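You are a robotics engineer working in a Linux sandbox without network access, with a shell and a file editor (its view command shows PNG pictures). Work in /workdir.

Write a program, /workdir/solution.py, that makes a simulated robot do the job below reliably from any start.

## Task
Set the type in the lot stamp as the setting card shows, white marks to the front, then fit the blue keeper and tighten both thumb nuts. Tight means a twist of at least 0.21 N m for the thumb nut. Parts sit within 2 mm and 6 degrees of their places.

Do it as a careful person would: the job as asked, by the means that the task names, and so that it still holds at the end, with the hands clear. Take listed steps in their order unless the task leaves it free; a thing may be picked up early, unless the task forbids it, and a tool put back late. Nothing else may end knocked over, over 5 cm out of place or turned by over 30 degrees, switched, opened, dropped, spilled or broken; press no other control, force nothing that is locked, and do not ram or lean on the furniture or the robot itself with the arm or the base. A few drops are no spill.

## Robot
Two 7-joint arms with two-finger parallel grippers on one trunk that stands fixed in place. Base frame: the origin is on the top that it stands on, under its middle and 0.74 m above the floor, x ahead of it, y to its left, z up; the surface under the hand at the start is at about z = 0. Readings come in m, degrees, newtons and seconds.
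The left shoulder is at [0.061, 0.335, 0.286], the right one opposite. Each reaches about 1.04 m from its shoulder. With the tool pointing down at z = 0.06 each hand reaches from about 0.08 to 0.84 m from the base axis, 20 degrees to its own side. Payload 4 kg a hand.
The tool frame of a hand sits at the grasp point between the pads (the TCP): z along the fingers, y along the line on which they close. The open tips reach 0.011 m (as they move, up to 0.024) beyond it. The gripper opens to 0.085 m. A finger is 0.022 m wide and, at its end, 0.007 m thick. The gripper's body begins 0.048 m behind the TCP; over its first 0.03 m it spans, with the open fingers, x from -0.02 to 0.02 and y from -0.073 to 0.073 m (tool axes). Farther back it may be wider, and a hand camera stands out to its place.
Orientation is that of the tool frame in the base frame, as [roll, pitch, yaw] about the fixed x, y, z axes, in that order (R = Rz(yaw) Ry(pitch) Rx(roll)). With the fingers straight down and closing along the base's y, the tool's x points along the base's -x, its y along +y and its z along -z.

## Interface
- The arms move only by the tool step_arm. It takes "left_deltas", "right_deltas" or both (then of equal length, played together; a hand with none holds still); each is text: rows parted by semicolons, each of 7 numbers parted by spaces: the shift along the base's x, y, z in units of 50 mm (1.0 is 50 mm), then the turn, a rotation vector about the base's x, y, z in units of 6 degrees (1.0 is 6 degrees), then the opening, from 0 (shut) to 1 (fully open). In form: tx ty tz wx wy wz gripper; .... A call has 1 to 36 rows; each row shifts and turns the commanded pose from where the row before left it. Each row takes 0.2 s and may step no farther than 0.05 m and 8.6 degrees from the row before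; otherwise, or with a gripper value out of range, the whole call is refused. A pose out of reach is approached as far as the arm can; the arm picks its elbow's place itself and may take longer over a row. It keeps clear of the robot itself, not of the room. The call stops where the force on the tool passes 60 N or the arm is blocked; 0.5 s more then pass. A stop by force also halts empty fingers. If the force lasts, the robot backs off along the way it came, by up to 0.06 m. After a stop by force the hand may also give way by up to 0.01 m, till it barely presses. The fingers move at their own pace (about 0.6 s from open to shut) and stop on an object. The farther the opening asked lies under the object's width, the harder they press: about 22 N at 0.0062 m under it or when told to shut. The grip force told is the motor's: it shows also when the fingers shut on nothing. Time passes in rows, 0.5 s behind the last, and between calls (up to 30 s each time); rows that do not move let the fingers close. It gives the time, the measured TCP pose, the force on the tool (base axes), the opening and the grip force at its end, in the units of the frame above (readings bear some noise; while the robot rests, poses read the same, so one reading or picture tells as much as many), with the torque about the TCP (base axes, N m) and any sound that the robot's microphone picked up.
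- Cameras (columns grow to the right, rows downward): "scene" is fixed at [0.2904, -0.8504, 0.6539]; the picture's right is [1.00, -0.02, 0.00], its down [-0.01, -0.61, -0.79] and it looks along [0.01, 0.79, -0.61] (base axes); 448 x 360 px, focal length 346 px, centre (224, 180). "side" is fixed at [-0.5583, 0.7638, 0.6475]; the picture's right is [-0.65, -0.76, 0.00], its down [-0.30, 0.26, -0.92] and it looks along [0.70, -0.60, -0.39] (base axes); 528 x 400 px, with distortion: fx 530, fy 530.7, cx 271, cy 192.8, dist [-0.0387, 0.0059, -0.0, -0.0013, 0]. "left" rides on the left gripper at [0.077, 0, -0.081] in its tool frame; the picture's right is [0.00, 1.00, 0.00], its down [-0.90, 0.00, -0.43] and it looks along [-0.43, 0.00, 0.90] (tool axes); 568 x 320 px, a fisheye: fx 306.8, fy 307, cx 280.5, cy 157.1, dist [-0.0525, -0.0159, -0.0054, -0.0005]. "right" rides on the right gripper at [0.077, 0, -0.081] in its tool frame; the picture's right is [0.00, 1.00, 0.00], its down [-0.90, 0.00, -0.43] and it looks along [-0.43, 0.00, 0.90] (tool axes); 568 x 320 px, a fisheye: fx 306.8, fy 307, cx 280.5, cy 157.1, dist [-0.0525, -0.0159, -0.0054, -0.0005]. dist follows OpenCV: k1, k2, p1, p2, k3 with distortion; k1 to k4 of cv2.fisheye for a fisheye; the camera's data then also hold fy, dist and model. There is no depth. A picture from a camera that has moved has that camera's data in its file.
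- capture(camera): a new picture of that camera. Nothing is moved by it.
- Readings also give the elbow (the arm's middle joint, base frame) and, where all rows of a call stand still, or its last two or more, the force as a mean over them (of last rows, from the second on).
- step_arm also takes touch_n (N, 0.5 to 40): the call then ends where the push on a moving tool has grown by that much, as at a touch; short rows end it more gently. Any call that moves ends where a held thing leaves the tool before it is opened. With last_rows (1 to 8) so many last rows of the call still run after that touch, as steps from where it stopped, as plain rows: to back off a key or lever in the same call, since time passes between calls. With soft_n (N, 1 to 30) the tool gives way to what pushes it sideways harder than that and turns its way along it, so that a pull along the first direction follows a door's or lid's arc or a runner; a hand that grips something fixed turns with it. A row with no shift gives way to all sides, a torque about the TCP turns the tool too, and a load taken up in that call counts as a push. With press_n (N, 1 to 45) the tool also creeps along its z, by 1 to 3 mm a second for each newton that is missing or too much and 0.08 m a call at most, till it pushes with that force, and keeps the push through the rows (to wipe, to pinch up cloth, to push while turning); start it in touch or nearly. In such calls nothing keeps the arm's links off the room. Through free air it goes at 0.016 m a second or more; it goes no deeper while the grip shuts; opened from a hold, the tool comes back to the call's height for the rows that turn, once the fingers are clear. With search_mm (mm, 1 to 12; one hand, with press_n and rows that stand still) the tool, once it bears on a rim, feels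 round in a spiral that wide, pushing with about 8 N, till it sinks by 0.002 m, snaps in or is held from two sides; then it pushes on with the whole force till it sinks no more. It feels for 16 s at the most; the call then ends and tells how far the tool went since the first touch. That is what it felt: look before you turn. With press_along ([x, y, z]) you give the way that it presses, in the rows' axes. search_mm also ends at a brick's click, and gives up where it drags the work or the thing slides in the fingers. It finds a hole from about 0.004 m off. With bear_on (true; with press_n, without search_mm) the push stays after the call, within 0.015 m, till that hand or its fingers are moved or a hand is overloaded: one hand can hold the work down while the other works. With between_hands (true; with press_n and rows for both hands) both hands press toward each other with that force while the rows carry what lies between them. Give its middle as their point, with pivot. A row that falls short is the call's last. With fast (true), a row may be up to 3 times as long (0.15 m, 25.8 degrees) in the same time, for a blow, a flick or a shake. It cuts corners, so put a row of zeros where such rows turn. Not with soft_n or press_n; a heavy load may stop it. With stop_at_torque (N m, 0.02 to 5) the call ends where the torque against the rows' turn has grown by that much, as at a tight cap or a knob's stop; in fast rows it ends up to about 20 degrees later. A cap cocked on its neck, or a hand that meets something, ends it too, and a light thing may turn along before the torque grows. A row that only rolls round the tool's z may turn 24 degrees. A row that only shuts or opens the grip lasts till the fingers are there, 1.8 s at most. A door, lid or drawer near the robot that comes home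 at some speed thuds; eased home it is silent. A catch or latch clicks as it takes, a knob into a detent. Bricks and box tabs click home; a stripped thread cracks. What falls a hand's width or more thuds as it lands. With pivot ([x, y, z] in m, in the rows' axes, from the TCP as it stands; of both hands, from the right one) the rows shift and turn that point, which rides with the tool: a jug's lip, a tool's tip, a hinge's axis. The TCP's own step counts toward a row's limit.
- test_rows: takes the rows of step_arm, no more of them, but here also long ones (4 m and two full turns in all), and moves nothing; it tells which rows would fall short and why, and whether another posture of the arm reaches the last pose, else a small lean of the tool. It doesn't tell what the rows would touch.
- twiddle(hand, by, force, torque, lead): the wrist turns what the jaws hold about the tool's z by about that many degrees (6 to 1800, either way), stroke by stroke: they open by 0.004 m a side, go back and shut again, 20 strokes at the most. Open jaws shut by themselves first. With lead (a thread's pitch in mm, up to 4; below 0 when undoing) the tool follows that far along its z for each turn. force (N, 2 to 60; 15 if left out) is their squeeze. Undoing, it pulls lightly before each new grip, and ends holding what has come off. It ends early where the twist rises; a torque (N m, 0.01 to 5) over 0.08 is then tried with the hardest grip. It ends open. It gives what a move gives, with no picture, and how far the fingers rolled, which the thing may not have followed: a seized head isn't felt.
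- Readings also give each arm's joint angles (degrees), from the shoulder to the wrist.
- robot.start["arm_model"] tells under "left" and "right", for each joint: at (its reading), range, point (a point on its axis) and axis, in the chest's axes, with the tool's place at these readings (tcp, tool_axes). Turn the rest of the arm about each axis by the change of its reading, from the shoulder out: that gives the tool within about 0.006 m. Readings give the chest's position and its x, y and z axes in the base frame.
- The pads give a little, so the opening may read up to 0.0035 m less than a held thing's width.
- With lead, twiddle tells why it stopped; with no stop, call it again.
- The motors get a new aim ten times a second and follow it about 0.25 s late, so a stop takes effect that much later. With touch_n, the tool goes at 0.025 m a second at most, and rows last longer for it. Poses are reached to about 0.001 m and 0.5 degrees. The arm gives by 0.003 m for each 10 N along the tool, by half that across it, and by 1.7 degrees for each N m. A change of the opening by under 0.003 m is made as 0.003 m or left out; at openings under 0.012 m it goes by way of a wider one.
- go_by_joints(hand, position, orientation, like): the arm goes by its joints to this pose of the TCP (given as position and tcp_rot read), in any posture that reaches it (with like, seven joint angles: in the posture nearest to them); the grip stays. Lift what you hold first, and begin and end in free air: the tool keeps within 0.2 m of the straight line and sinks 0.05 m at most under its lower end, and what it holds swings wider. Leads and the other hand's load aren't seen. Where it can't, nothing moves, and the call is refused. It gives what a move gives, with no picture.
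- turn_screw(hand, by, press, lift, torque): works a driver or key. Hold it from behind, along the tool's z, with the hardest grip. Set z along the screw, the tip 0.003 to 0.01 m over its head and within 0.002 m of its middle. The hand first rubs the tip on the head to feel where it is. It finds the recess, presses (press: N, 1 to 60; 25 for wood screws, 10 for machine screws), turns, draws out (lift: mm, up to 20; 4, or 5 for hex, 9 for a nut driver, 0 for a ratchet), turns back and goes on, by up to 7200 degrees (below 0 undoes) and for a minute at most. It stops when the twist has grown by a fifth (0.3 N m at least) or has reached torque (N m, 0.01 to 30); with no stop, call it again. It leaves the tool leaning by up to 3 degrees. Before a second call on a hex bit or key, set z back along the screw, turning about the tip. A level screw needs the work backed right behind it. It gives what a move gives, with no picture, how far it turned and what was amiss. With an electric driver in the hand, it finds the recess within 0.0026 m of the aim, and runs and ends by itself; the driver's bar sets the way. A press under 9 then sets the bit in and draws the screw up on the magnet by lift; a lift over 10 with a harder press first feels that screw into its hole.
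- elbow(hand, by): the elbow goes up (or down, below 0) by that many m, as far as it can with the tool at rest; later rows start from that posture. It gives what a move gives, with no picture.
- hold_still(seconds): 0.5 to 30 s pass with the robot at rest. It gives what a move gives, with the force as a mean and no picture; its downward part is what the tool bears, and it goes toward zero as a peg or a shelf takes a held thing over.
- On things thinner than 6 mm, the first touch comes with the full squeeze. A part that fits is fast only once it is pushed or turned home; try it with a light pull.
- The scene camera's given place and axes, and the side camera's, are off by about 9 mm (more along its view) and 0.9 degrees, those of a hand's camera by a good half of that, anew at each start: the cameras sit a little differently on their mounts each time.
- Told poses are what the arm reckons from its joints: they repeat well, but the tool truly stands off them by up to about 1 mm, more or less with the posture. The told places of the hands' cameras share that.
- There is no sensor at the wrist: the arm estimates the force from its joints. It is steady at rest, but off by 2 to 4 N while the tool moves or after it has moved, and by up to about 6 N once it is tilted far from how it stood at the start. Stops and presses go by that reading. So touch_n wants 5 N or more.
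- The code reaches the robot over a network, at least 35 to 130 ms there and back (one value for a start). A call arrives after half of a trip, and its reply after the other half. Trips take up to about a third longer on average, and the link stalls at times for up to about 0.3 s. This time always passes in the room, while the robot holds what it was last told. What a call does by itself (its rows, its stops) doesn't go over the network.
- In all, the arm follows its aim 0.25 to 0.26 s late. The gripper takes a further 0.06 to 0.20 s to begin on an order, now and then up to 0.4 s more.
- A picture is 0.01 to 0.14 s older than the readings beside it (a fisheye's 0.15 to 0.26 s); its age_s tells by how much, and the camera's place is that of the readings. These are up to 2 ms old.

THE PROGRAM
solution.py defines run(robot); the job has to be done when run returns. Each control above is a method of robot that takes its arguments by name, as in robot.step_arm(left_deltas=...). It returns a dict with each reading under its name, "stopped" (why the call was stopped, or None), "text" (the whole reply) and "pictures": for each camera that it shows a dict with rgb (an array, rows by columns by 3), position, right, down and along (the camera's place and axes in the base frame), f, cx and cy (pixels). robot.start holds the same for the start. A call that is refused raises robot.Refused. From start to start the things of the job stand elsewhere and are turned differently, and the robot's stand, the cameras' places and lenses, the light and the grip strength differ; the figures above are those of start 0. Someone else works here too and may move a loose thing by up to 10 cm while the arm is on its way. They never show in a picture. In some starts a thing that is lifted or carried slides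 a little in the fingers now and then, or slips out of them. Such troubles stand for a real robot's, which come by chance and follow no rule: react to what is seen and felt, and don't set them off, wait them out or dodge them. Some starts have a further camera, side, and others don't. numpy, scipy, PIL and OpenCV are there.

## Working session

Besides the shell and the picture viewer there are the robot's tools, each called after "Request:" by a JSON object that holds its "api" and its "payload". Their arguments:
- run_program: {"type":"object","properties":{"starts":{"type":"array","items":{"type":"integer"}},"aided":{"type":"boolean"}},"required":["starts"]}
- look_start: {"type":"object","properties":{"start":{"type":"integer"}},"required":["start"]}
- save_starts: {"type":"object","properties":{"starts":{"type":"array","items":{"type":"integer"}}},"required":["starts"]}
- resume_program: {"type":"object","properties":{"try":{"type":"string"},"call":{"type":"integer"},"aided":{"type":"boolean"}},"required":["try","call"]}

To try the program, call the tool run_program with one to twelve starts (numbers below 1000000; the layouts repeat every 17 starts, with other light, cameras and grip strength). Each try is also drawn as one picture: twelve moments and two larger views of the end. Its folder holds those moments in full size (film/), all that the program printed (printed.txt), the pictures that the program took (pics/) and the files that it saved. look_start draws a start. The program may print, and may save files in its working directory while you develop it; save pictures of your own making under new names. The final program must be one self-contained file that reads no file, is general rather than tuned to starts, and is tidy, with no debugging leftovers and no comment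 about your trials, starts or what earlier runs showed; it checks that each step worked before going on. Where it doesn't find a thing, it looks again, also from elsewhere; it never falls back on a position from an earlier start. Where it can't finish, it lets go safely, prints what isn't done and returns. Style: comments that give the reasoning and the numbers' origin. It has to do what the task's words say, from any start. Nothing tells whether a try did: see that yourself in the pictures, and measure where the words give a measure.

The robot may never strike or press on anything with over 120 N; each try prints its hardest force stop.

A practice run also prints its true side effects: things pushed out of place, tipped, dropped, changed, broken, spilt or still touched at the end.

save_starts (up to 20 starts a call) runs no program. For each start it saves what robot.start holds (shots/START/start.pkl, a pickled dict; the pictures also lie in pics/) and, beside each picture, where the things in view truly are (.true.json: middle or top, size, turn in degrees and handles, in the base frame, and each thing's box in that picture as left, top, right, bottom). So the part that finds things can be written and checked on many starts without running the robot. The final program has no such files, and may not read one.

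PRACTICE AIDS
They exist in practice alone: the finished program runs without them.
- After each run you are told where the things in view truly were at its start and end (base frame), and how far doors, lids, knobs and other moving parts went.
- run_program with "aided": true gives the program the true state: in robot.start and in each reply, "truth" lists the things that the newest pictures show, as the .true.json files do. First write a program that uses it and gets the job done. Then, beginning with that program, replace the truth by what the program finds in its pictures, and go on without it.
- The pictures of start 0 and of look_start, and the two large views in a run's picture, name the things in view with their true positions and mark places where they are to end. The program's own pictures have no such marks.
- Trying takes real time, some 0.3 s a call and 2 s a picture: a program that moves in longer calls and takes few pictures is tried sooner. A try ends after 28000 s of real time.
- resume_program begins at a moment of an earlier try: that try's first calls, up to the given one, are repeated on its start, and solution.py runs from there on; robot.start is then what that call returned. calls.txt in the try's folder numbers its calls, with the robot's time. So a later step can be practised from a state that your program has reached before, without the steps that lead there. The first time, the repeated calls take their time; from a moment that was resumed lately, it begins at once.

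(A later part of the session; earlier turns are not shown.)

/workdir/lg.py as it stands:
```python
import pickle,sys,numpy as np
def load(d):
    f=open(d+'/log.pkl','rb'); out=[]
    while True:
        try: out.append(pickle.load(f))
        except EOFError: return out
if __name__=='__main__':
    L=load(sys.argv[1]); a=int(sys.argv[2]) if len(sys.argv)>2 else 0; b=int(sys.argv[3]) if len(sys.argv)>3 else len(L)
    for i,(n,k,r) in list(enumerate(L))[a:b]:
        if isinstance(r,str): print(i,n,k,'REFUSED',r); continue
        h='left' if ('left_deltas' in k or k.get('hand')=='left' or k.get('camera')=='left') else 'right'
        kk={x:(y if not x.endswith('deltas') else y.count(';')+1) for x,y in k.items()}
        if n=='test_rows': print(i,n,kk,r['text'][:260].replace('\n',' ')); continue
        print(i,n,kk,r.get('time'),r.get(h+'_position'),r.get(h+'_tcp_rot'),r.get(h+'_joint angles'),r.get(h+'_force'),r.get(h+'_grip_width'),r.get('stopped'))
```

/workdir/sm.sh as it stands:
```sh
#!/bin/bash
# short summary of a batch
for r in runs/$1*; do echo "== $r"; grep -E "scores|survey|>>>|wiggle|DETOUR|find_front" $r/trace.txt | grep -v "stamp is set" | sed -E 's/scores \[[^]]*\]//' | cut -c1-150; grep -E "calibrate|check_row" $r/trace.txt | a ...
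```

Request:
{"api": "run_program", "payload": {"starts": [33,34,35,36,37,38,39,40]}}

```text
start 33: the program ran to its end; ended at 1470 s after 660 calls; force stops 0; side effects: none; picture: runs/046_start33/film.png
truly, at the start (base frame, m): letter p type middle [0.405, -0.388, 0.027], turned -90.0 degrees; figure seven type middle [0.405, 0.254, 0.027], turned -90.0 degrees; brass spacer middle [0.218, -0.386, 0.017], turned 57.0 degrees; figure two type middle [0.295, 0.212, 0.027], turned -90.0 degrees; figure five type middle [0.295, 0.086, 0.027], turned -90.0 degrees; figure four type middle [0.295, 0.128, 0.027], turned -90.0 degrees; figure three type middle [0.295, 0.17, 0.027], turned -90.0 degrees; brass spacer middle [0.435, -0.223, 0.017], turned 155.0 degrees; letter g type middle [0.405, 0.128, 0.027], turned -90.0 degrees; letter r type middle [0.405, -0.43, 0.027], turned -90.0 degrees; letter k type middle [0.405, -0.346, 0.027], turned -90.0 degrees; figure one type middle [0.295, 0.254, 0.027], turned -90.0 degrees; keeper plate middle [0.128, 0.069, 0.004], turned 102.0 degrees; thumb nut middle [0.305, -0.27, 0.008], turned -57.0 degrees; thumb nut middle [0.293, -0.474, 0.008], turned -123.0 degrees; setting card middle [0.597, -0.196, 0.133], turned -88.0 degrees
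truly, at the end (base frame, m): letter p type middle [0.375, -0.223, 0.039], turned -90.0 degrees; figure seven type middle [0.375, -0.207, 0.039], turned -90.0 degrees; brass spacer middle [0.375, -0.105, 0.037], turned -90.0 degrees; figure two type middle [0.375, -0.172, 0.039], turned -90.0 degrees; figure five type middle [0.375, -0.155, 0.039], turned -90.0 degrees; figure four type middle [0.375, -0.138, 0.039], turned -90.0 degrees; figure three type middle [0.375, -0.122, 0.039], turned -90.0 degrees; brass spacer middle [0.375, -0.19, 0.037], turned -90.0 degrees; letter g type middle [0.375, -0.088, 0.039], turned -90.0 degrees; letter r type middle [0.375, -0.07, 0.039], turned -89.0 degrees; letter k type middle [0.375, -0.053, 0.039], turned -90.0 degrees; figure one type middle [0.375, -0.036, 0.039], turned -90.0 degrees; keeper plate middle [0.375, -0.13, 0.05], turned -90.0 degrees; thumb nut middle [0.375, -0.008, 0.062], turned -166.0 degrees; thumb nut middle [0.375, -0.252, 0.062], turned 117.0 degrees; type chase middle [0.375, -0.13, 0.033], turned -90.0 degrees
Trying again for pocket 3: the piece of type has slipped.
Trying again for the keeper: the fingers met something at the keeper.
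The stamp is set, the keeper is on and both nuts are tight.

start 34: the program ran to its end; ended at 1235 s after 565 calls; force stops 0; side effects: none; picture: runs/046_start34/film.png
truly, at the start (base frame, m): letter p type middle [0.405, -0.288, 0.027], turned -90.0 degrees; figure seven type middle [0.405, 0.354, 0.027], turned -90.0 degrees; brass spacer middle [0.363, -0.493, 0.017], turned 179.0 degrees; figure two type middle [0.295, 0.312, 0.027], turned -90.0 degrees; figure five type middle [0.295, 0.186, 0.027], turned -90.0 degrees; figure four type middle [0.295, 0.228, 0.027], turned -90.0 degrees; figure three type middle [0.295, 0.27, 0.027], turned -90.0 degrees; brass spacer middle [0.261, -0.003, 0.017], turned 4.0 degrees; letter g type middle [0.405, 0.228, 0.027], turned -90.0 degrees; letter r type middle [0.405, -0.33, 0.027], turned -90.0 degrees; letter k type middle [0.405, -0.246, 0.027], turned -90.0 degrees; figure one type middle [0.295, 0.354, 0.027], turned -90.0 degrees; keeper plate middle [0.19, -0.144, 0.004], turned 82.0 degrees; thumb nut middle [0.281, -0.24, 0.008], turned -113.0 degrees; thumb nut middle [0.285, -0.316, 0.008], turned -78.0 degrees; letter j type middle [0.405, 0.186, 0.027], turned -90.0 degrees
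truly, at the end (base frame, m): letter p type middle [0.375, -0.124, 0.039], turned -91.0 degrees; figure seven type middle [0.375, -0.107, 0.039], turned -90.0 degrees; brass spacer middle [0.375, -0.091, 0.037], turned 90.0 degrees; figure two type middle [0.375, -0.074, 0.039], turned -90.0 degrees; figure five type middle [0.375, -0.056, 0.039], turned -90.0 degrees; figure four type middle [0.375, -0.039, 0.039], turned -90.0 degrees; figure three type middle [0.375, -0.023, 0.039], turned -90.0 degrees; brass spacer middle [0.375, -0.006, 0.037], turned 90.0 degrees; letter g type middle [0.375, 0.011, 0.039], turned -90.0 degrees; letter r type middle [0.375, 0.028, 0.039], turned -90.0 degrees; letter k type middle [0.375, 0.046, 0.039], turned -90.0 degrees; figure one type middle [0.375, 0.063, 0.039], turned -90.0 degrees; keeper plate middle [0.375, -0.031, 0.05], turned -90.0 degrees; thumb nut middle [0.375, -0.153, 0.062], turned 135.0 degrees; thumb nut middle [0.375, 0.091, 0.062], turned 170.0 degrees; type chase middle [0.375, -0.031, 0.033], turned -90.0 degrees
Trying again for pocket 11: the piece of type has slipped.
The stamp is set, the keeper is on and both nuts are tight.

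start 35: the program ran to its end; ended at 2048 s after 828 calls; force stops 0; side effects: none; picture: runs/046_start35/film.png
truly, at the start (base frame, m): letter p type middle [0.355, -0.238, 0.027], turned -90.0 degrees; figure seven type middle [0.355, 0.404, 0.027], turned -90.0 degrees; brass spacer middle [0.273, -0.47, 0.017], turned 72.0 degrees; figure two type middle [0.245, 0.362, 0.027], turned -90.0 degrees; figure five type middle [0.245, 0.236, 0.027], turned -90.0 degrees; figure four type middle [0.245, 0.278, 0.027], turned -90.0 degrees; figure three type middle [0.245, 0.32, 0.027], turned -90.0 degrees; brass spacer middle [0.163, -0.267, 0.017], turned -57.0 degrees; letter g type middle [0.355, 0.278, 0.027], turned -90.0 degrees; letter r type middle [0.355, -0.28, 0.027], turned -90.0 degrees; letter k type middle [0.355, -0.196, 0.027], turned -90.0 degrees; figure one type middle [0.245, 0.404, 0.027], turned -90.0 degrees; keeper plate middle [0.142, 0.067, 0.004], turned 72.0 degrees; thumb nut middle [0.183, -0.113, 0.008], turned -79.0 degrees; thumb nut middle [0.231, -0.308, 0.008], turned 155.0 degrees; setting card middle [0.555, -0.096, 0.133], turned -91.0 degrees
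truly, at the end (base frame, m): letter p type middle [0.325, -0.073, 0.039], turned -90.0 degrees; figure seven type middle [0.325, -0.056, 0.039], turned -90.0 degrees; brass spacer middle [0.325, 0.046, 0.037], turned 89.0 degrees; figure two type middle [0.325, -0.022, 0.039], turned -89.0 degrees; figure five type middle [0.325, -0.005, 0.039], turned -90.0 degrees; figure four type middle [0.325, 0.012, 0.039], turned -90.0 degrees; figure three type middle [0.325, 0.029, 0.039], turned -89.0 degrees; brass spacer middle [0.325, -0.039, 0.037], turned -90.0 degrees; letter g type middle [0.325, 0.063, 0.039], turned -90.0 degrees; letter r type middle [0.325, 0.08, 0.039], turned -90.0 degrees; letter k type middle [0.325, 0.096, 0.039], turned -90.0 degrees; figure one type middle [0.325, 0.114, 0.039], turned -90.0 degrees; keeper plate middle [0.325, 0.02, 0.05], turned -90.0 degrees; thumb nut middle [0.325, 0.142, 0.062], turned 84.0 degrees; thumb nut middle [0.325, -0.102, 0.062], turned 45.0 degrees; type chase middle [0.325, 0.02, 0.033], turned -90.0 degrees
Trying again for pocket 5: the spacer has slipped out of the fingers.
Trying again for the keeper: the keeper has slipped out of the fingers.
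Trying again for the keeper: the keeper has slipped out of the fingers.
Trying again for the left thumb nut: the left arm finds no way to [ 0.184 -0.113  0.125].
Trying again for the left thumb nut: the left arm finds no way to [ 0.183 -0.113  0.125].
The stamp is set, the keeper is on and both nuts are tight.

start 36: the program ran to its end; ended at 1368 s after 566 calls; force stops 0; side effects: none; picture: runs/046_start36/film.png
truly, at the start (base frame, m): letter p type middle [0.405, -0.288, 0.027], turned -90.0 degrees; figure seven type middle [0.405, 0.354, 0.027], turned -90.0 degrees; brass spacer middle [0.341, -0.463, 0.017], turned 83.0 degrees; figure two type middle [0.295, 0.312, 0.027], turned -90.0 degrees; figure five type middle [0.295, 0.186, 0.027], turned -90.0 degrees; figure four type middle [0.295, 0.228, 0.027], turned -90.0 degrees; figure three type middle [0.295, 0.27, 0.027], turned -90.0 degrees; brass spacer middle [0.484, -0.338, 0.017], turned 83.0 degrees; letter g type middle [0.405, 0.228, 0.027], turned -90.0 degrees; letter r type middle [0.405, -0.33, 0.027], turned -90.0 degrees; letter k type middle [0.405, -0.246, 0.027], turned -90.0 degrees; figure one type middle [0.295, 0.354, 0.027], turned -90.0 degrees; keeper plate middle [0.166, 0.009, 0.004], turned 84.0 degrees; thumb nut middle [0.278, -0.147, 0.008], turned -53.0 degrees; thumb nut middle [0.329, -0.236, 0.008], turned -44.0 degrees; setting card middle [0.563, 0.087, 0.133], turned -95.0 degrees
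truly, at the end (base frame, m): letter p type middle [0.375, -0.123, 0.039], turned -90.0 degrees; figure seven type middle [0.375, -0.107, 0.039], turned -90.0 degrees; brass spacer middle [0.375, -0.004, 0.037], turned 90.0 degrees; figure two type middle [0.375, -0.072, 0.039], turned -91.0 degrees; figure five type middle [0.375, -0.055, 0.039], turned -90.0 degrees; figure four type middle [0.375, -0.038, 0.039], turned -91.0 degrees; figure three type middle [0.375, -0.022, 0.039], turned -90.0 degrees; brass spacer middle [0.375, -0.089, 0.037], turned 90.0 degrees; letter g type middle [0.375, 0.013, 0.039], turned -90.0 degrees; letter r type middle [0.375, 0.03, 0.039], turned -91.0 degrees; letter k type middle [0.375, 0.047, 0.039], turned -90.0 degrees; figure one type middle [0.375, 0.064, 0.039], turned -90.0 degrees; keeper plate middle [0.375, -0.029, 0.05], turned 90.0 degrees; thumb nut middle [0.375, 0.092, 0.062], turned -163.0 degrees; thumb nut middle [0.375, -0.152, 0.062], turned -151.0 degrees; type chase middle [0.375, -0.03, 0.033], turned -90.0 degrees
The stamp is set, the keeper is on and both nuts are tight.

start 37: the program ran to its end; ended at 1152 s after 526 calls; force stops 0; side effects: none; picture: runs/046_start37/film.png
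truly, at the start (base frame, m): letter p type middle [0.405, -0.288, 0.027], turned -90.0 degrees; figure seven type middle [0.405, 0.354, 0.027], turned -90.0 degrees; brass spacer middle [0.286, -0.148, 0.017], turned -107.0 degrees; figure two type middle [0.295, 0.312, 0.027], turned -90.0 degrees; figure five type middle [0.295, 0.186, 0.027], turned -90.0 degrees; figure four type middle [0.295, 0.228, 0.027], turned -90.0 degrees; figure three type middle [0.295, 0.27, 0.027], turned -90.0 degrees; brass spacer middle [0.227, -0.161, 0.017], turned 90.0 degrees; letter g type middle [0.405, 0.228, 0.027], turned -90.0 degrees; letter r type middle [0.405, -0.33, 0.027], turned -90.0 degrees; letter k type middle [0.405, -0.246, 0.027], turned -90.0 degrees; figure one type middle [0.295, 0.354, 0.027], turned -90.0 degrees; keeper plate middle [0.184, 0.002, 0.004], turned -67.0 degrees; thumb nut middle [0.351, -0.272, 0.008], turned -85.0 degrees; thumb nut middle [0.337, -0.378, 0.008], turned -39.0 degrees; letter j type middle [0.405, 0.186, 0.027], turned -90.0 degrees
truly, at the end (base frame, m): letter p type middle [0.375, -0.123, 0.039], turned -90.0 degrees; figure seven type middle [0.375, -0.106, 0.039], turned -90.0 degrees; brass spacer middle [0.375, -0.089, 0.037], turned -91.0 degrees; figure two type middle [0.375, -0.072, 0.039], turned -90.0 degrees; figure five type middle [0.375, -0.055, 0.039], turned -90.0 degrees; figure four type middle [0.375, -0.038, 0.039], turned -90.0 degrees; figure three type middle [0.375, -0.021, 0.039], turned -90.0 degrees; brass spacer middle [0.375, -0.005, 0.037], turned -90.0 degrees; letter g type middle [0.375, 0.013, 0.039], turned -90.0 degrees; letter r type middle [0.375, 0.03, 0.039], turned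 -91.0 degrees; letter k type middle [0.375, 0.047, 0.039], turned -90.0 degrees; figure one type middle [0.375, 0.064, 0.039], turned -90.0 degrees; keeper plate middle [0.375, -0.029, 0.05], turned 90.0 degrees; thumb nut middle [0.375, 0.092, 0.062], turned 159.0 degrees; thumb nut middle [0.375, -0.152, 0.062], turned -151.0 degrees; type chase middle [0.375, -0.03, 0.033], turned -90.0 degrees
The stamp is set, the keeper is on and both nuts are tight.

start 38: the program ran to its end; ended at 1293 s after 573 calls; force stops 0; side effects: none; picture: runs/046_start38/film.png
truly, at the start (base frame, m): letter p type middle [0.355, -0.238, 0.027], turned -90.0 degrees; figure seven type middle [0.355, 0.404, 0.027], turned -90.0 degrees; brass spacer middle [0.204, -0.197, 0.017], turned 75.0 degrees; figure two type middle [0.245, 0.362, 0.027], turned -90.0 degrees; figure five type middle [0.245, 0.236, 0.027], turned -90.0 degrees; figure four type middle [0.245, 0.278, 0.027], turned -90.0 degrees; figure three type middle [0.245, 0.32, 0.027], turned -90.0 degrees; brass spacer middle [0.202, -0.316, 0.017], turned 81.0 degrees; letter g type middle [0.355, 0.278, 0.027], turned -90.0 degrees; letter r type middle [0.355, -0.28, 0.027], turned -90.0 degrees; letter k type middle [0.355, -0.196, 0.027], turned -90.0 degrees; figure one type middle [0.245, 0.404, 0.027], turned -90.0 degrees; keeper plate middle [0.127, -0.087, 0.004], turned 100.0 degrees; thumb nut middle [0.26, -0.137, 0.008], turned -98.0 degrees; thumb nut middle [0.267, -0.26, 0.008], turned 0.0 degrees; setting card middle [0.526, 0.008, 0.133], turned -92.0 degrees
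truly, at the end (base frame, m): letter p type middle [0.325, -0.073, 0.039], turned -91.0 degrees; figure seven type middle [0.325, -0.056, 0.039], turned -89.0 degrees; brass spacer middle [0.325, 0.046, 0.037], turned -90.0 degrees; figure two type middle [0.325, -0.022, 0.039], turned -90.0 degrees; figure five type middle [0.325, -0.005, 0.039], turned -90.0 degrees; figure four type middle [0.325, 0.012, 0.039], turned -90.0 degrees; figure three type middle [0.325, 0.029, 0.039], turned -89.0 degrees; brass spacer middle [0.325, -0.039, 0.037], turned -90.0 degrees; letter g type middle [0.325, 0.063, 0.039], turned -90.0 degrees; letter r type middle [0.325, 0.08, 0.039], turned -90.0 degrees; letter k type middle [0.325, 0.097, 0.039], turned -90.0 degrees; figure one type middle [0.325, 0.114, 0.039], turned -90.0 degrees; keeper plate middle [0.326, 0.02, 0.05], turned 90.0 degrees; thumb nut middle [0.325, 0.142, 0.062], turned 149.0 degrees; thumb nut middle [0.325, -0.102, 0.062], turned -111.0 degrees; type chase middle [0.325, 0.02, 0.033], turned -90.0 degrees
The stamp is set, the keeper is on and both nuts are tight.

start 39: the program ran to its end; ended at 1528 s after 655 calls; force stops 0; side effects: none; picture: runs/046_start39/film.png
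truly, at the start (base frame, m): letter p type middle [0.405, -0.388, 0.027], turned -90.0 degrees; figure seven type middle [0.405, 0.254, 0.027], turned -90.0 degrees; brass spacer middle [0.371, -0.448, 0.017], turned -30.0 degrees; figure two type middle [0.295, 0.212, 0.027], turned -90.0 degrees; figure five type middle [0.295, 0.086, 0.027], turned -90.0 degrees; figure four type middle [0.295, 0.128, 0.027], turned -90.0 degrees; figure three type middle [0.295, 0.17, 0.027], turned -90.0 degrees; brass spacer middle [0.214, -0.314, 0.017], turned -148.0 degrees; letter g type middle [0.405, 0.128, 0.027], turned -90.0 degrees; letter r type middle [0.405, -0.43, 0.027], turned -90.0 degrees; letter k type middle [0.405, -0.346, 0.027], turned -90.0 degrees; figure one type middle [0.295, 0.254, 0.027], turned -90.0 degrees; keeper plate middle [0.263, -0.09, 0.004], turned -77.0 degrees; thumb nut middle [0.313, -0.3, 0.008], turned -66.0 degrees; thumb nut middle [0.32, -0.444, 0.008], turned -31.0 degrees; setting card middle [0.564, -0.03, 0.133], turned -84.0 degrees
truly, at the end (base frame, m): letter p type middle [0.375, -0.223, 0.039], turned -91.0 degrees; figure seven type middle [0.375, -0.206, 0.039], turned -90.0 degrees; brass spacer middle [0.375, -0.105, 0.037], turned 89.0 degrees; figure two type middle [0.375, -0.172, 0.039], turned -91.0 degrees; figure five type middle [0.375, -0.155, 0.039], turned -90.0 degrees; figure four type middle [0.375, -0.139, 0.039], turned -90.0 degrees; figure three type middle [0.375, -0.121, 0.039], turned -90.0 degrees; brass spacer middle [0.375, -0.19, 0.037], turned 90.0 degrees; letter g type middle [0.375, -0.088, 0.039], turned -90.0 degrees; letter r type middle [0.375, -0.07, 0.039], turned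 -90.0 degrees; letter k type middle [0.375, -0.053, 0.039], turned -90.0 degrees; figure one type middle [0.375, -0.036, 0.039], turned -90.0 degrees; keeper plate middle [0.376, -0.129, 0.05], turned 90.0 degrees; thumb nut middle [0.375, -0.008, 0.062], turned -4.0 degrees; thumb nut middle [0.375, -0.252, 0.062], turned -153.0 degrees; type chase middle [0.375, -0.13, 0.033], turned -90.0 degrees
Trying again for the keeper: the keeper has slipped out of the fingers.
The stamp is set, the keeper is on and both nuts are tight.

start 40: the program ran to its end; ended at 1267 s after 579 calls; force stops 0; side effects: none; picture: runs/046_start40/film.png
truly, at the start (base frame, m): letter p type middle [0.405, -0.338, 0.027], turned -90.0 degrees; figure seven type middle [0.405, 0.304, 0.027], turned -90.0 degrees; brass spacer middle [0.482, -0.084, 0.017], turned -50.0 degrees; figure two type middle [0.295, 0.262, 0.027], turned -90.0 degrees; figure five type middle [0.295, 0.136, 0.027], turned -90.0 degrees; figure four type middle [0.295, 0.178, 0.027], turned -90.0 degrees; figure three type middle [0.295, 0.22, 0.027], turned -90.0 degrees; brass spacer middle [0.354, -0.323, 0.017], turned 102.0 degrees; letter g type middle [0.405, 0.178, 0.027], turned -90.0 degrees; letter r type middle [0.405, -0.38, 0.027], turned -90.0 degrees; letter k type middle [0.405, -0.296, 0.027], turned -90.0 degrees; figure one type middle [0.295, 0.304, 0.027], turned -90.0 degrees; keeper plate middle [0.246, -0.075, 0.004], turned -67.0 degrees; thumb nut middle [0.227, -0.248, 0.008], turned -115.0 degrees; thumb nut middle [0.215, -0.355, 0.008], turned -67.0 degrees; type chase middle [0.375, -0.08, 0.033], turned -90.0 degrees
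truly, at the end (base frame, m): letter p type middle [0.375, -0.173, 0.039], turned -89.0 degrees; figure seven type middle [0.375, -0.156, 0.039], turned -90.0 degrees; brass spacer middle [0.375, -0.14, 0.037], turned 90.0 degrees; figure two type middle [0.375, -0.122, 0.039], turned -90.0 degrees; figure five type middle [0.375, -0.105, 0.039], turned -90.0 degrees; figure four type middle [0.375, -0.088, 0.039], turned -89.0 degrees; figure three type middle [0.375, -0.071, 0.039], turned -90.0 degrees; brass spacer middle [0.375, -0.054, 0.037], turned -90.0 degrees; letter g type middle [0.375, -0.037, 0.039], turned -90.0 degrees; letter r type middle [0.374, -0.02, 0.039], turned -90.0 degrees; letter k type middle [0.374, -0.003, 0.039], turned -90.0 degrees; figure one type middle [0.374, 0.014, 0.039], turned -89.0 degrees; keeper plate middle [0.375, -0.079, 0.05], turned -90.0 degrees; thumb nut middle [0.375, 0.042, 0.062], turned 136.0 degrees; thumb nut middle [0.375, -0.202, 0.062], turned -178.0 degrees; type chase middle [0.375, -0.08, 0.033], turned -90.0 degrees
Trying again for the keeper: the fingers met something at the keeper.
The stamp is set, the keeper is on and both nuts are tight.
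```

```bash
cd /workdir; ./sm.sh 046; for r in runs/046*; do grep check_row $r/trace.txt | cut -c1-200; done
```

```text
== runs/046_start33
 166.6 #101  margins [0.09 0.29 0.18 0.21 0.18 0.2  0.29 0.26 0.23 0.1 ]
 243.2 #134 survey 1KRG_3452_7P
 331.3 #192 >>> Trying again for pocket 3: the piece of type has slipped.
 423.5 #234 find_front (301.4 28.3 8.0|-2.5 0.0) 0.13 False
 578.8 #330 wiggle 0.0014 (-8.4 0.1 20.2|-0.1 0.2)
 815.5 #493 >>> Trying again for the keeper: the fingers met something at the keeper.
 896.4 #526 next_move == the keeper keeper left 15/15 DETOUR
left 0.97 right 0.93 marks>=0.54/0.13
15:890 15:900 15:373! 35:2! 35:2! 15:850 15:890 15:399! 35:2! 35:1! 
== runs/046_start34
 128.3 #93  margins [0.08 0.3  0.2  0.17 0.19 0.19 0.29 0.24 0.24 0.1 ]
 220.4 #131 survey 1KRG_3452_7P
 265.7 #152 wiggle 0.0014 (-93.3 -0.3 20.5|0.2 0.1)
 302.1 #177 wiggle 0.0014 (-77.1 -0.1 19.8|-0.0 0.0)
 577.1 #378 >>> Trying again for pocket 11: the piece of type has slipped.
 717.3 #468 wiggle 0.0014 (-2.2 -0.8 56.2|0.1 0.0)
left 0.95 right 0.94 marks>=0.60/0.13
15:810 15:900 15:450! 35:2! 35:1! 15:830 15:900 15:424! 35:2! 35:1! 
== runs/046_start35
 189.6 #114  margins [0.08 0.31 0.16 0.18 0.14 0.19 0.32 0.26 0.27 0.13]
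 329.8 #165 survey 1KRG_3452_7P
 434.5 #197 wiggle 0.0014 (-92.8 -0.1 20.3|0.1 0.1)
 503.8 #245 wiggle 0.0014 (-59.3 -0.3 19.8|-0.0 0.2)
 591.5 #294 >>> Trying again for pocket 5: the spacer has slipped out of the fingers.
 639.1 #324 next_move == pocket 5 spacer right 45/45 DETOUR
 779.1 #410 wiggle 0.0014 (8.9 0.0 20.2|-0.2 0.1)
 846.3 #461 next_move == pocket 10 spacer right 30/30 DETOUR
 944.2 #522 wiggle 0.0014 (76.9 0.3 20.2|0.1 0.2)
1010.4 #570 >>> Trying again for the keeper: the keeper has slipped out of the fingers.
1059.3 #598 >>> Trying again for the keeper: the keeper has slipped out of the fingers.
1117.3 #629 next_move == the keeper keeper right 14/0 DETOUR
1227.0 #684 >>> Trying again for the left thumb nut: the left arm finds no way to [ 0.184 -0.113  0.125].
1326.5 #701 >>> Trying again for the left thumb nut: the left arm finds no way to [ 0.183 -0.113  0.125].
left 0.96 right 0.95 marks>=0.75/0.13
15:890 15:900 15:373! 35:60 35:2! 35:60 35:60 35:19! 15:890 15:900 15:373! 35:60 35:60 35:60 35:29! 35:50! 
== runs/046_start36
 144.2 #96  margins [0.06 0.29 0.19 0.18 0.18 0.19 0.29 0.26 0.24 0.09]
 242.0 #134 survey 1KRG_3452_7P
 374.5 #223 wiggle 0.0014 (-42.7 0.1 20.0|-0.1 0.1)
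 570.9 #364 wiggle 0.0014 (60.1 0.1 19.9|-0.0 0.0)
 639.4 #412 wiggle 0.0014 (93.8 0.2 19.8|-0.1 0.3)
left 0.98 right 0.94 marks>=0.76/0.13
15:780 15:890 15:502! 35:60 35:60 35:60 35:2! 35:60 35:60 15:820 15:900 15:422! 35:60 35:2! 35:60 35:60 35:60 35:60 
== runs/046_start37
 139.8 #95  margins [0.08 0.3  0.18 0.17 0.18 0.22 0.33 0.3  0.27 0.1 ]
 223.8 #130 survey 1KRG_3452_7P
left 0.97 right 0.96 marks>=0.71/0.13
15:780 15:900 15:502! 35:2! 35:1! 15:820 15:900 15:425! 35:2! 35:2! 
== runs/046_start38
 179.9 #113  margins [0.08 0.3  0.18 0.15 0.15 0.18 0.33 0.21 0.22 0.11]
 287.6 #154 survey 1KRG_3452_7P
 333.6 #176 wiggle 0.0014 (-93.3 -0.3 20.0|-0.2 0.2)
 370.5 #201 wiggle 0.0014 (-76.0 -0.3 20.1|0.1 0.1)
 409.1 #226 wiggle 0.0014 (-59.8 0.1 19.9|0.0 0.1)
 444.7 #251 wiggle 0.0014 (-42.3 0.0 20.0|0.2 0.0)
 548.2 #322 wiggle 0.0014 (8.8 -0.3 19.9|-0.3 0.2)
 616.9 #370 wiggle 0.0014 (42.9 0.1 20.0|0.0 0.1)
left 0.97 right 0.95 marks>=0.79/0.13
15:900 15:890 15:266 15:100! 35:11! 35:31! 15:890 15:900 15:261 15:110! 35:2! 35:2! 
== runs/046_start39
 222.7 #114  margins [0.1  0.3  0.17 0.18 0.2  0.22 0.34 0.27 0.24 0.11]
 336.1 #157 survey 1KRG_3452_7P
 408.1 #184 wiggle 0.0014 (-93.8 -0.2 19.5|-0.0 0.1)
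 445.1 #209 wiggle 0.0014 (-76.0 -0.1 20.0|0.2 0.0)
 554.6 #282 wiggle 0.0014 (-25.6 0.0 20.0|179.7 0.1)
 621.3 #330 wiggle 0.0014 (9.1 -0.1 19.8|-0.0 0.1)
 657.5 #355 wiggle 0.0014 (25.8 0.1 19.8|-0.3 0.0)
 817.4 #457 wiggle 0.0014 (94.4 0.1 20.0|-0.2 0.0)
 858.0 #484 >>> Trying again for the keeper: the keeper has slipped out of the fingers.
 928.5 #518 next_move == the keeper keeper right 0/15 DETOUR
1001.6 #560 wiggle 0.0014 (0.7 -0.3 46.5|0.1 0.1)
left 0.97 right 0.94 marks>=0.70/0.13
15:800 15:900 15:451! 35:1! 35:1! 15:850 15:890 15:417! 35:1! 35:60 35:1! 
== runs/046_start40
 148.0 #94  margins [0.09 0.26 0.18 0.2  0.16 0.16 0.32 0.19 0.2  0.1 ]
 262.0 #138 survey 1KRG_3452_7P
 676.5 #434 >>> Trying again for the keeper: the fingers met something at the keeper.
left 0.99 right 0.91 marks>=0.70/0.13
15:890 15:900 15:383! 35:2! 35:1! 15:870 15:900 15:373! 35:1! 35:1! 
 800.6 #483 check_row 0.79/0.13 0.80/0.13 0.86/0.14 0.88/0.14 0.93/0.14 0.92/0.14 0.92/0.14 0.89/0.14 0.54/0.13 0.79/0.13
 678.5 #444 check_row 0.78/0.12 0.83/0.13 0.88/0.13 0.89/0.13 0.95/0.13 0.92/0.13 0.94/0.13 0.90/0.13 0.60/0.13 0.81/0.12
 990.3 #555 check_row 0.82/0.13 0.81/0.13 0.88/0.13 0.89/0.13 0.92/0.14 0.90/0.14 0.92/0.14 0.88/0.14 0.75/0.13 0.83/0.13
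 656.9 #422 check_row 0.77/0.13 0.79/0.13 0.89/0.13 0.88/0.13 0.95/0.14 0.92/0.14 0.95/0.14 0.89/0.13 0.76/0.13 0.79/0.13
 618.5 #414 check_row 0.73/0.13 0.76/0.13 0.86/0.13 0.88/0.13 0.94/0.14 0.93/0.14 0.93/0.13 0.91/0.13 0.71/0.13 0.75/0.13
 746.3 #454 check_row 0.83/0.13 0.84/0.13 0.90/0.13 0.90/0.13 0.92/0.14 0.90/0.14 0.94/0.14 0.91/0.14 0.79/0.13 0.81/0.13
 834.4 #467 check_row 0.77/0.13 0.77/0.13 0.88/0.14 0.89/0.14 0.95/0.14 0.93/0.14 0.92/0.14 0.90/0.14 0.70/0.13 0.75/0.13
 663.2 #424 check_row 0.78/0.13 0.81/0.13 0.86/0.14 0.81/0.14 0.91/0.14 0.90/0.14 0.93/0.14 0.88/0.14 0.70/0.13 0.83/0.13
```

View /workdir/runs/046_start35/film.png

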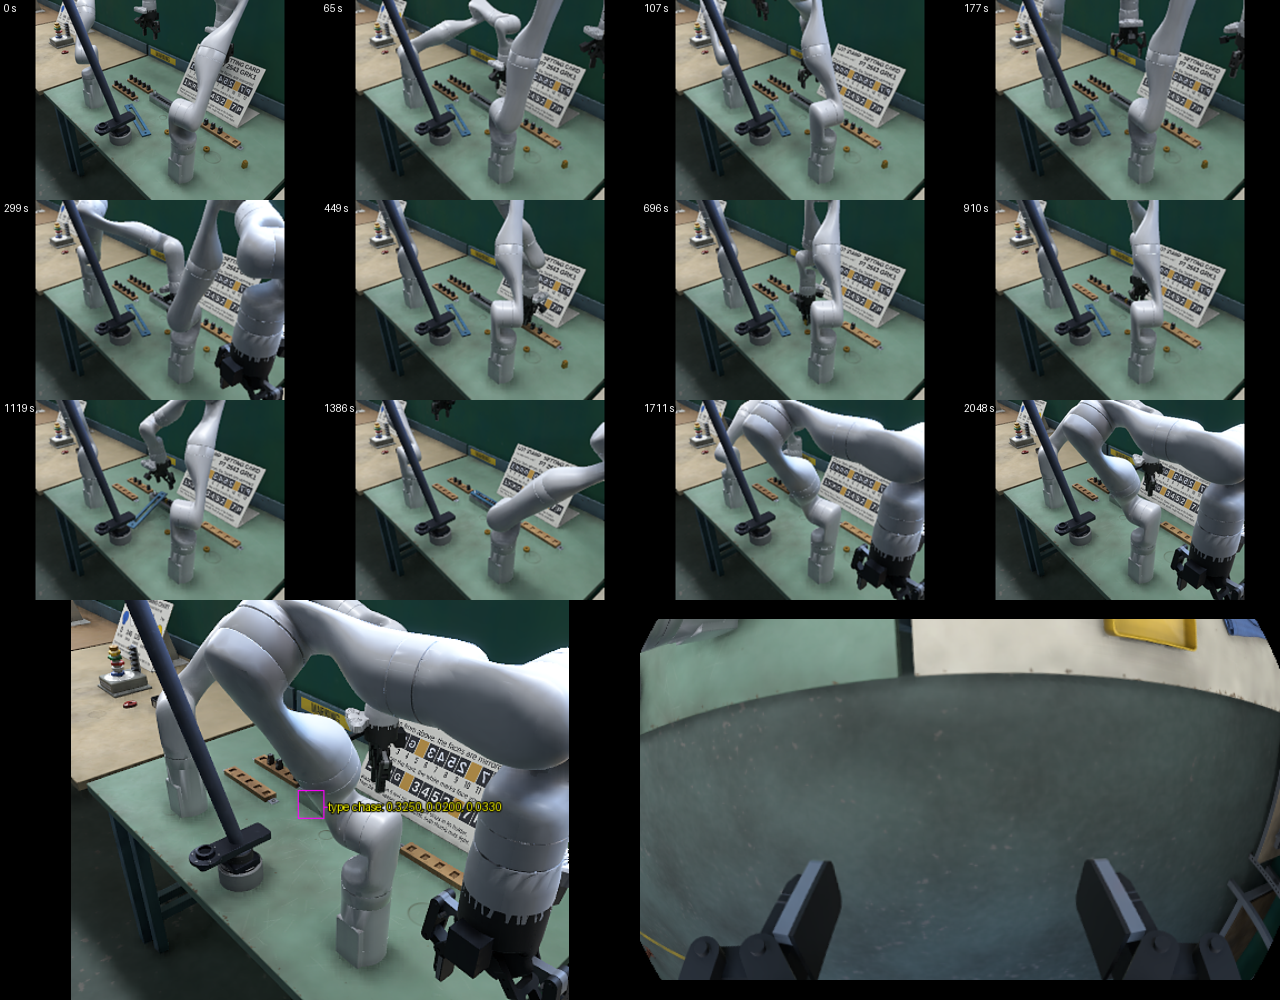

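```bash
cd /workdir; for s in 33 40; do echo == $s; sed -n '/check_row/,/insert/p' runs/046_start$s/trace.txt | cut -c1-160; done; echo == 35; sed -n '/1117.3/,/tighten/p' runs/046_start35/trace.txt | cut -c1-160 | head -70
```

```text
== 33
 800.6 #483 check_row 0.79/0.13 0.80/0.13 0.86/0.14 0.88/0.14 0.93/0.14 0.92/0.14 0.92/0.14 0.89/0.14 0.54/0.13 0.79/0.13
 804.8 #487 locate_chase sup 0.92 0.92 0.93 0.92 (376.0, -129.1, -89.99)
 804.8 #487 next_move == the keeper keeper right 20/20 
 812.0 #491 confirm True (-198.5 -247.6 0.0|-167.7 0.0) sup 0.92 like 0.99
 815.5 #493 reach_round TROUBLE the fingers met something at the keeper
 815.5 #493 >>> Trying again for the keeper: the fingers met something at the keeper.
 818.1 #494 free_hand 
 824.0 #498 locate_chase sup 0.91 0.91 0.91 0.91 (376.1, -129.2, -89.89)
 833.4 #502 confirm False (-199.0 -247.3 0.0|-167.8 0.0) sup 0.20 like 
 842.5 #506 look_down [-0.25 -0.28  0.  ]
 846.1 #510 look_down [-0.15 -0.22  0.  ]
 846.1 #510 sightings n=2 0.65(-110 -252 30)
 881.5 #518 call right go_by_joints  
 885.5 #522 recognise KEEPER n=2 cov 2.76 sup 0.80 (-103.7 -249.9 0.0|-169.3 0.0)
 885.5 #522 relocate 
 885.5 #522 recover 
 896.4 #526 locate_chase sup 0.91 0.91 0.91 0.91 (376.7, -129.0, -89.89)
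 896.4 #526 next_move == the keeper keeper left 15/15 DETOUR
 908.5 #532 confirm True (-100.7 -250.8 0.0|-169.4 0.0) sup 0.89 like 0.97
 913.1 #536 confirm True (-100.6 -251.1 0.0|-169.4 0.0) sup 0.73 like 0.95
 917.9 #539 lift hold (-27.0 -0.0 -32.8|23.6 -0.0 -178.4) w 43.9
 929.5 #546 put_down 
 935.4 #550 locate_chase sup 0.86 0.85 0.85 0.85 (374.8, -129.9, -89.92)
 935.4 #550 next_move == the keeper keeper left 0/0 
 942.4 #554 confirm True (-82.6 -198.5 0.0|-179.9 0.0) sup 0.85 like 0.99
 947.0 #558 confirm True (-82.6 -198.3 0.0|-179.9 0.0) sup 0.76 like 0.99
 952.0 #561 lift hold (-0.4 -0.0 -22.9|-0.0 0.1 -0.0) w 43.9
 960.1 #565 sight_load (0.2 -0.4 101.5|-0.3 0.2) hold (-0.4 -0.2 -22.9|0.0 0.1 -0.2) sup 0.73 like 0.96
 960.1 #565 sight_seat sup  chase (374.8, -129.9, -89.92)
 963.1 #568 sight_load (0.1 0.2 69.7|0.2 0.1) hold (-0.4 -0.3 -22.9|0.0 0.1 -0.2) sup 0.73 like 0.92
 963.1 #568 sight_seat sup  chase (374.8, -129.9, -89.92)
 966.9 #569 insert (-0.4 0.3 46.1|0.1 0.5) F [-0.2, 1.8, 4.8]
== 40
 663.2 #424 check_row 0.78/0.13 0.81/0.13 0.86/0.14 0.81/0.14 0.91/0.14 0.90/0.14 0.93/0.14 0.88/0.14 0.70/0.13 0.83/0.13
 667.1 #428 locate_chase sup 0.87 0.87 0.87 0.86 (374.1, -79.8, -89.97)
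 667.1 #428 next_move == the keeper keeper right 0/0 
 673.2 #432 confirm True (-4.7 -128.8 0.0|-157.2 0.0) sup 0.85 like 0.98
 676.5 #434 reach_round TROUBLE the fingers met something at the keeper
 676.5 #434 >>> Trying again for the keeper: the fingers met something at the keeper.
 679.1 #435 free_hand 
 684.1 #439 locate_chase sup 0.87 0.88 0.88 0.87 (374.3, -79.7, -89.89)
 688.4 #443 confirm False (-4.8 -129.0 0.0|-157.3 0.0) sup 0.13 like 
 692.3 #447 look_down [-0.05 -0.16  0.  ]
 695.5 #451 look_down [ 0.05 -0.1   0.  ]
 695.5 #451 sightings n=2 0.64(-52 -198 30)
 707.3 #459 recognise KEEPER n=2 cov 2.91 sup 0.90 (-50.3 -198.6 0.0|-155.9 0.0)
 707.3 #459 relocate 
 707.3 #459 recover 
 718.5 #463 locate_chase sup 0.88 0.87 0.87 0.87 (374.3, -79.8, -89.95)
 718.5 #463 next_move == the keeper keeper right 0/0 
 730.8 #468 confirm True (-49.9 -198.6 0.0|-155.9 0.0) sup 0.88 like 0.98
 735.1 #472 confirm True (-49.8 -198.8 0.0|-155.8 0.0) sup 0.75 like 0.88
 739.7 #475 lift hold (-0.0 -0.0 -23.4|0.2 -0.0 -180.0) w 44.0
 744.7 #479 sight_load (-0.1 0.2 102.3|-180.0 0.0) hold (-0.1 0.0 -23.4|-0.1 0.0 180.0) sup 0.75 like 0.99
 744.7 #479 sight_seat sup  chase (374.3, -79.8, -89.95)
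 747.3 #482 sight_load (0.3 0.1 70.9|-180.0 0.1) hold (-0.1 0.0 -23.4|-0.1 0.0 180.0) sup 0.88 like 0.99
 747.3 #482 sight_seat sup  chase (374.3, -79.8, -89.95)
 751.4 #483 insert (0.2 0.3 46.1|-180.0 0.1) F [0.5, 0.2, -5.0]
== 35
1117.3 #629 locate_chase sup 0.89 0.89 0.89 0.89 (324.6, 20.1, -89.99)
1117.3 #629 next_move == the keeper keeper right 14/0 DETOUR
1127.0 #633 confirm True (-39.7 -113.2 32.8|101.3 13.6) sup 0.85 like 0.98
1133.1 #637 confirm True (-39.5 -111.4 32.8|101.3 13.6) sup 0.85 like 0.96
1137.6 #640 lift hold (2.1 -0.0 -22.5|0.0 0.2 -0.0) w 44.1
1153.4 #647 put_down 
1165.3 #652 locate_chase sup 0.92 0.92 0.93 0.92 (324.5, 20.0, -89.99)
1165.3 #652 next_move == the keeper keeper right 0/0 
1172.1 #656 confirm True (-83.1 -179.8 0.0|0.1 0.0) sup 0.88 like 0.98
1176.7 #660 confirm True (-83.1 -180.1 0.0|0.1 0.0) sup 0.92 like 0.99
1181.4 #663 lift hold (0.3 -0.0 -22.5|0.0 0.0 -0.0) w 44.1
1186.0 #667 sight_load (0.7 0.1 102.0|-0.3 0.4) hold (0.2 -0.2 -22.5|0.0 0.4 -0.3) sup 0.76 like 0.98
1186.0 #667 sight_seat sup  chase (324.5, 20.0, -89.99)
1188.9 #670 sight_load (0.3 -1.0 69.9|0.2 0.3) hold (0.2 -0.2 -22.5|-0.0 0.6 -0.3) sup 0.85 like 0.98
1188.9 #670 sight_seat sup  chase (324.5, 20.0, -89.99)
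1192.8 #671 insert (-0.5 -0.0 46.4|0.1 0.1) F [-0.7, 1.6, -2.5]
1196.8 #675 confirm True (0.0 -0.0 46.0|0.2 0.0) sup 0.99 like 0.99
1196.8 #675 next_move == the left thumb nut thumb nut left 0/0 
1227.0 #684 reach_round TROUBLE the left arm finds no way to [ 0.184 -0.113  0.125]
1227.0 #684 >>> Trying again for the left thumb nut: the left arm finds no way to [ 0.184 -0.113  0.125].
1248.6 #685 free_hand 
1303.8 #693 locate_chase sup 0.99 0.99 0.99 0.99 (324.6, 20.1, -89.78)
1310.8 #697 confirm True (132.9 -142.2 0.0|84.4 0.0) sup 1.00 0.57 like 0.97
1310.8 #697 recover 
1310.8 #697 next_move == the left thumb nut thumb nut left 0/0 
1326.5 #701 reach_round TROUBLE the left arm finds no way to [ 0.183 -0.113  0.125]
1326.5 #701 >>> Trying again for the left thumb nut: the left arm finds no way to [ 0.183 -0.113  0.125].
1346.8 #702 free_hand 
1391.8 #709 locate_chase sup 0.99 0.99 0.99 0.99 (325.1, 20.5, -89.8)
1398.7 #713 confirm True (133.3 -142.7 0.0|84.5 0.0) sup 1.00 0.57 like 0.97
1398.7 #713 recover 
1398.7 #713 next_move == the left thumb nut thumb nut left 0/0 
1415.5 #720 confirm True (133.8 -142.0 0.0|85.1 0.0) sup 1.00 0.60 like 1.00
1419.8 #724 confirm True (134.4 -141.9 0.0|84.9 0.0) sup 0.98 0.23 like 1.00
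1424.7 #727 lift hold (-0.8 -0.0 -31.6|0.2 -0.2 -90.0) w 27.2
1432.8 #731 sight_load (-123.8 -1.0 93.7|-89.8 0.3) hold (-1.1 -0.4 -31.6|0.3 -0.3 -90.0) sup 1.00 like 1.00
1432.8 #731 find_stud [0.  1.2 0. ]
1432.8 #731 sight_seat sup  chase (326.3, 20.5, -89.8)
1435.3 #734 sight_load (-122.3 -0.4 69.6|-89.8 0.5) hold (-1.1 -0.5 -31.6|0.5 -0.5 -90.0) sup 1.00 like 1.00
1437.7 #735 insert (-122.7 -0.9 61.6|-89.8 0.1) F [-1.1, 1.6, 0.5]
1499.6 #736 call left twiddle (900, 0.15, 890.0, [0.3249, 0.1417, 0.0906]) 
1500.8 #738 sight_nut True (-122.0 0.0 59.1|-0.0 0.0) sup 0.88 0.95 0.70 0.37 like 0.99
1573.7 #740 call left twiddle (900, 0.15, 900.0, [0.3248, 0.1417, 0.0889]) 
1574.9 #742 sight_nut True (-122.0 0.0 55.9|-0.0 0.0) sup 0.96 0.39 0.25 0.25 like 0.99
1624.6 #744 call left twiddle (774, 0.15, 373.0, [0.3249, 0.142, 0.0864]) the twist at the wrist rose to the torque asked for
1625.8 #746 sight_nut True (-122.0 0.0 55.0|-0.0 0.0) sup 0.81 0.56 0.28 0.33 like 0.97
1642.7 #748 call left twiddle (60, 0.35, 60.0, [0.3249, 0.1422, 0.0855]) 
1643.9 #750 sight_nut True (-122.0 0.0 55.3|-0.0 0.0) sup 0.72 0.54 0.18 0.16 like 0.98
1656.4 #752 call left twiddle (60, 0.35, 2.0, [0.3254, 0.1422, 0.0874]) the twist at the wrist rose to the torque asked for
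1657.6 #754 sight_nut True (-122.0 0.0 54.6|-0.0 0.0) sup 0.74 0.25 0.12 0.12 like 0.99
1665.3 #756 call left twiddle (60, 0.35, 60.0, [0.3251, 0.1417, 0.0864]) 
1666.5 #758 sight_nut True (-122.0 0.0 54.4|-0.0 0.0) sup 0.93 0.14 0.14 0.21 like 1.00
1681.9 #760 call left twiddle (60, 0.35, 60.0, [0.3251, 0.1416, 0.0862]) 
1683.1 #762 sight_nut True (-122.0 0.0 54.8|-0.0 0.0) sup 0.91 0.18 0.16 0.19 like 1.00
1697.6 #764 call left twiddle (60, 0.35, 19.0, [0.3249, 0.142, 0.0863]) the twist at the wrist rose to the torque asked for
1698.8 #766 sight_nut True (-122.0 0.0 54.7|-0.0 0.0) sup 0.93 0.26 0.30 0.28 like 1.00
1701.2 #768 tighten 
```

```bash
cd /workdir; cat lg2.py lg3.py | head -50
```

```text
import lg,sys,numpy as np
L=[x for x in lg.load('runs/'+sys.argv[1]) if not isinstance(x[2],str)]
for i,(n,k,r) in list(enumerate(L))[int(sys.argv[2]):int(sys.argv[3]) if len(sys.argv)>3 else None]:
    if n in('capture','test_rows','hold_still'): continue
    h='left' if ('left_deltas' in k or k.get('hand')=='left') else 'right'
    o={x:y for x,y in k.items() if not x.endswith('deltas') and x not in('hand','like','orientation')}
    if n=='step_arm':
        R=np.array([x.split() for x in k[h+'_deltas'].split(';')],float); o['n']=len(R); o['d']=(R[:,:3].sum(0)*50).round(1).tolist()
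    print(i,n[:7],o,r['time'],r[h+'_position'],r[h+'_tcp_rot'],r[h+'_force'],r[h+'_grip_width'],(r['stopped'] or '')[:90],[l for l in r['text'].split('\n') if not l.startswith(('left_','chest','right_','time','stop','right joints','left joints'))] or '')
import lg,sys,numpy as np
L=lg.load('runs/'+sys.argv[1]); i=-1; a,b=int(sys.argv[2]),int(sys.argv[3]); last={}
for n,k,r in L:
    i+=not isinstance(r,str)
    if not isinstance(r,str): last.update(r)
    if not a<=i<b or n in('capture','hold_still'): continue
    h='left' if ('left_deltas' in k or k.get('hand')=='left') else 'right'
    if n=='test_rows': print(i,'test',h,r['text'].replace('\n',' ')[:230]); continue
    print(i,n,h,np.round(k['like']).tolist() if 'like' in k else '',r if isinstance(r,str) else '',last[h+'_position'],last[h+'_tcp_rot'],last[h+'_joint angles'])
```

```bash
cd /workdir; python3 lg3.py 046_start35 672 720 | cut -c1-330
```

```text
672 step_arm right   [0.3245, 0.0206, 0.0688] [-179.9, -0.4, -89.6] [14.6, 58.2, -67.9, 104.6, 61.4, 64.2, 164.4]
673 step_arm right   [0.3246, 0.0202, 0.099] [-179.8, -0.4, -89.6] [13.5, 55.6, -70.5, 103.1, 58.0, 67.1, 166.6]
676 test right every row is in reach
677 step_arm right   [0.4745, -0.3257, 0.2743] [179.9, -0.5, 48.0] [-21.3, 18.6, -29.1, 92.9, 9.2, 70.5, 38.6]
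678 step_arm right   [0.4073, -0.5313, 0.3625] [179.8, 0.1, -82.7] [-28.8, 12.2, 2.0, 82.4, -0.4, 85.7, -52.0]
679 step_arm right   [0.407, -0.5296, 0.3605] [179.8, 0.1, -82.7] [-28.6, 12.1, 1.9, 82.9, -0.4, 85.3, -52.2]
680 test right every row is in reach
681 step_arm right   [-0.1399, -0.676, 0.3605] [-179.9, 0.0, -172.9] [-88.0, 13.3, 42.2, 84.3, -9.0, 85.8, -42.9]
682 step_arm left   [0.5492, 0.1908, 0.2762] [-179.9, -0.1, 149.1] [174.8, -31.3, 148.1, 74.8, 16.2, 78.6, -175.3]
683 step_arm left   [0.5498, 0.1737, 0.2741] [-179.4, 0.4, 146.7] [175.8, -32.1, 146.9, 74.3, 16.6, 78.3, -174.8]
684 step_arm left   [0.5435, 0.1662, 0.2734] [-179.3, 0.3, 145.4] [176.2, -31.8, 146.3, 75.1, 16.7, 78.0, -174.8]
685 step_arm left   [0.5436, 0.1663, 0.2736] [-179.3, 0.3, 145.5] [176.2, -31.8, 146.3, 75.1, 16.6, 78.0, -174.7]
686 test left every row is in reach
687 step_arm left   [0.4204, 0.5159, 0.355] [-179.7, 0.0, -63.7] [102.5, -46.3, 74.7, 84.9, 46.3, 104.4, 44.3]
688 step_arm left   [0.4062, 0.5299, 0.3603] [-179.9, 0.1, -75.7] [98.9, -44.7, 75.2, 84.9, 44.7, 104.0, 59.9]
689 test right every row is in reach
690 step_arm right   [0.4316, -0.4972, 0.2593] [-179.9, 8.1, 17.4] [-32.5, 21.8, -16.8, 90.1, 10.9, 76.1, 30.6]
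691 step_arm right   [0.2829, 0.0199, 0.1721] [179.8, 15.1, 179.9] [28.0, 31.5, -56.7, 110.7, 49.5, 59.0, 70.3]
694 test right every row is in reach
695 step_arm right   [0.1825, -0.1041, 0.1157] [-179.9, 0.1, -89.9] [5.6, 45.0, -85.9, 134.5, 56.5, 57.8, 141.6]
698 test right every row is in reach
699 step_arm right   [0.4067, -0.5301, 0.361] [-180.0, -0.2, 178.4] [-76.8, 43.1, -99.2, 81.3, 43.7, 102.8, 164.5]
700 step_arm left   [0.5454, 0.1909, 0.279] [-179.4, 0.2, 133.1] [170.6, -32.0, 140.9, 75.6, 19.2, 79.2, -162.0]
701 step_arm left   [0.5438, 0.166, 0.2737] [-179.3, 0.2, 145.3] [174.9, -32.5, 143.4, 74.9, 18.3, 78.5, -175.9]
702 step_arm left   [0.5438, 0.1662, 0.2739] [-179.3, 0.3, 145.2] [174.8, -32.4, 143.4, 74.9, 18.3, 78.5, -175.9]
703 test left every row is in reach
704 step_arm left   [0.4212, 0.5156, 0.3556] [-179.7, 0.1, -63.8] [102.7, -46.2, 74.8, 84.7, 46.3, 104.5, 44.4]
705 step_arm left   [0.4066, 0.5297, 0.3603] [179.8, 0.0, -76.0] [99.2, -45.0, 75.3, 84.5, 44.7, 104.5, 60.1]
706 test right every row is in reach
707 step_arm right   [0.2832, 0.0205, 0.1724] [-180.0, 14.9, -179.7] [24.6, 35.3, -63.8, 110.3, 53.5, 63.4, 67.1]
710 test right every row is in reach
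711 step_arm right   [0.1819, -0.1038, 0.1151] [179.9, 0.0, -90.0] [6.0, 50.9, -90.8, 134.4, 59.3, 64.2, 136.6]
714 test right every row is in reach
715 step_arm right   [0.4067, -0.5301, 0.3612] [180.0, 0.2, 178.1] [-75.3, 48.0, -105.9, 81.6, 48.5, 107.3, 159.0]
716 test left every row is in reach
717 step_arm left   [0.2056, -0.0457, 0.149] [179.7, 0.0, 67.7] [104.8, 30.4, 51.6, 109.9, -29.2, 53.7, -106.9]
718 step_arm left   [0.1823, -0.1129, 0.1243] [179.7, 0.0, 84.8] [107.3, 40.1, 52.0, 100.7, -36.6, 57.6, -126.1]
```

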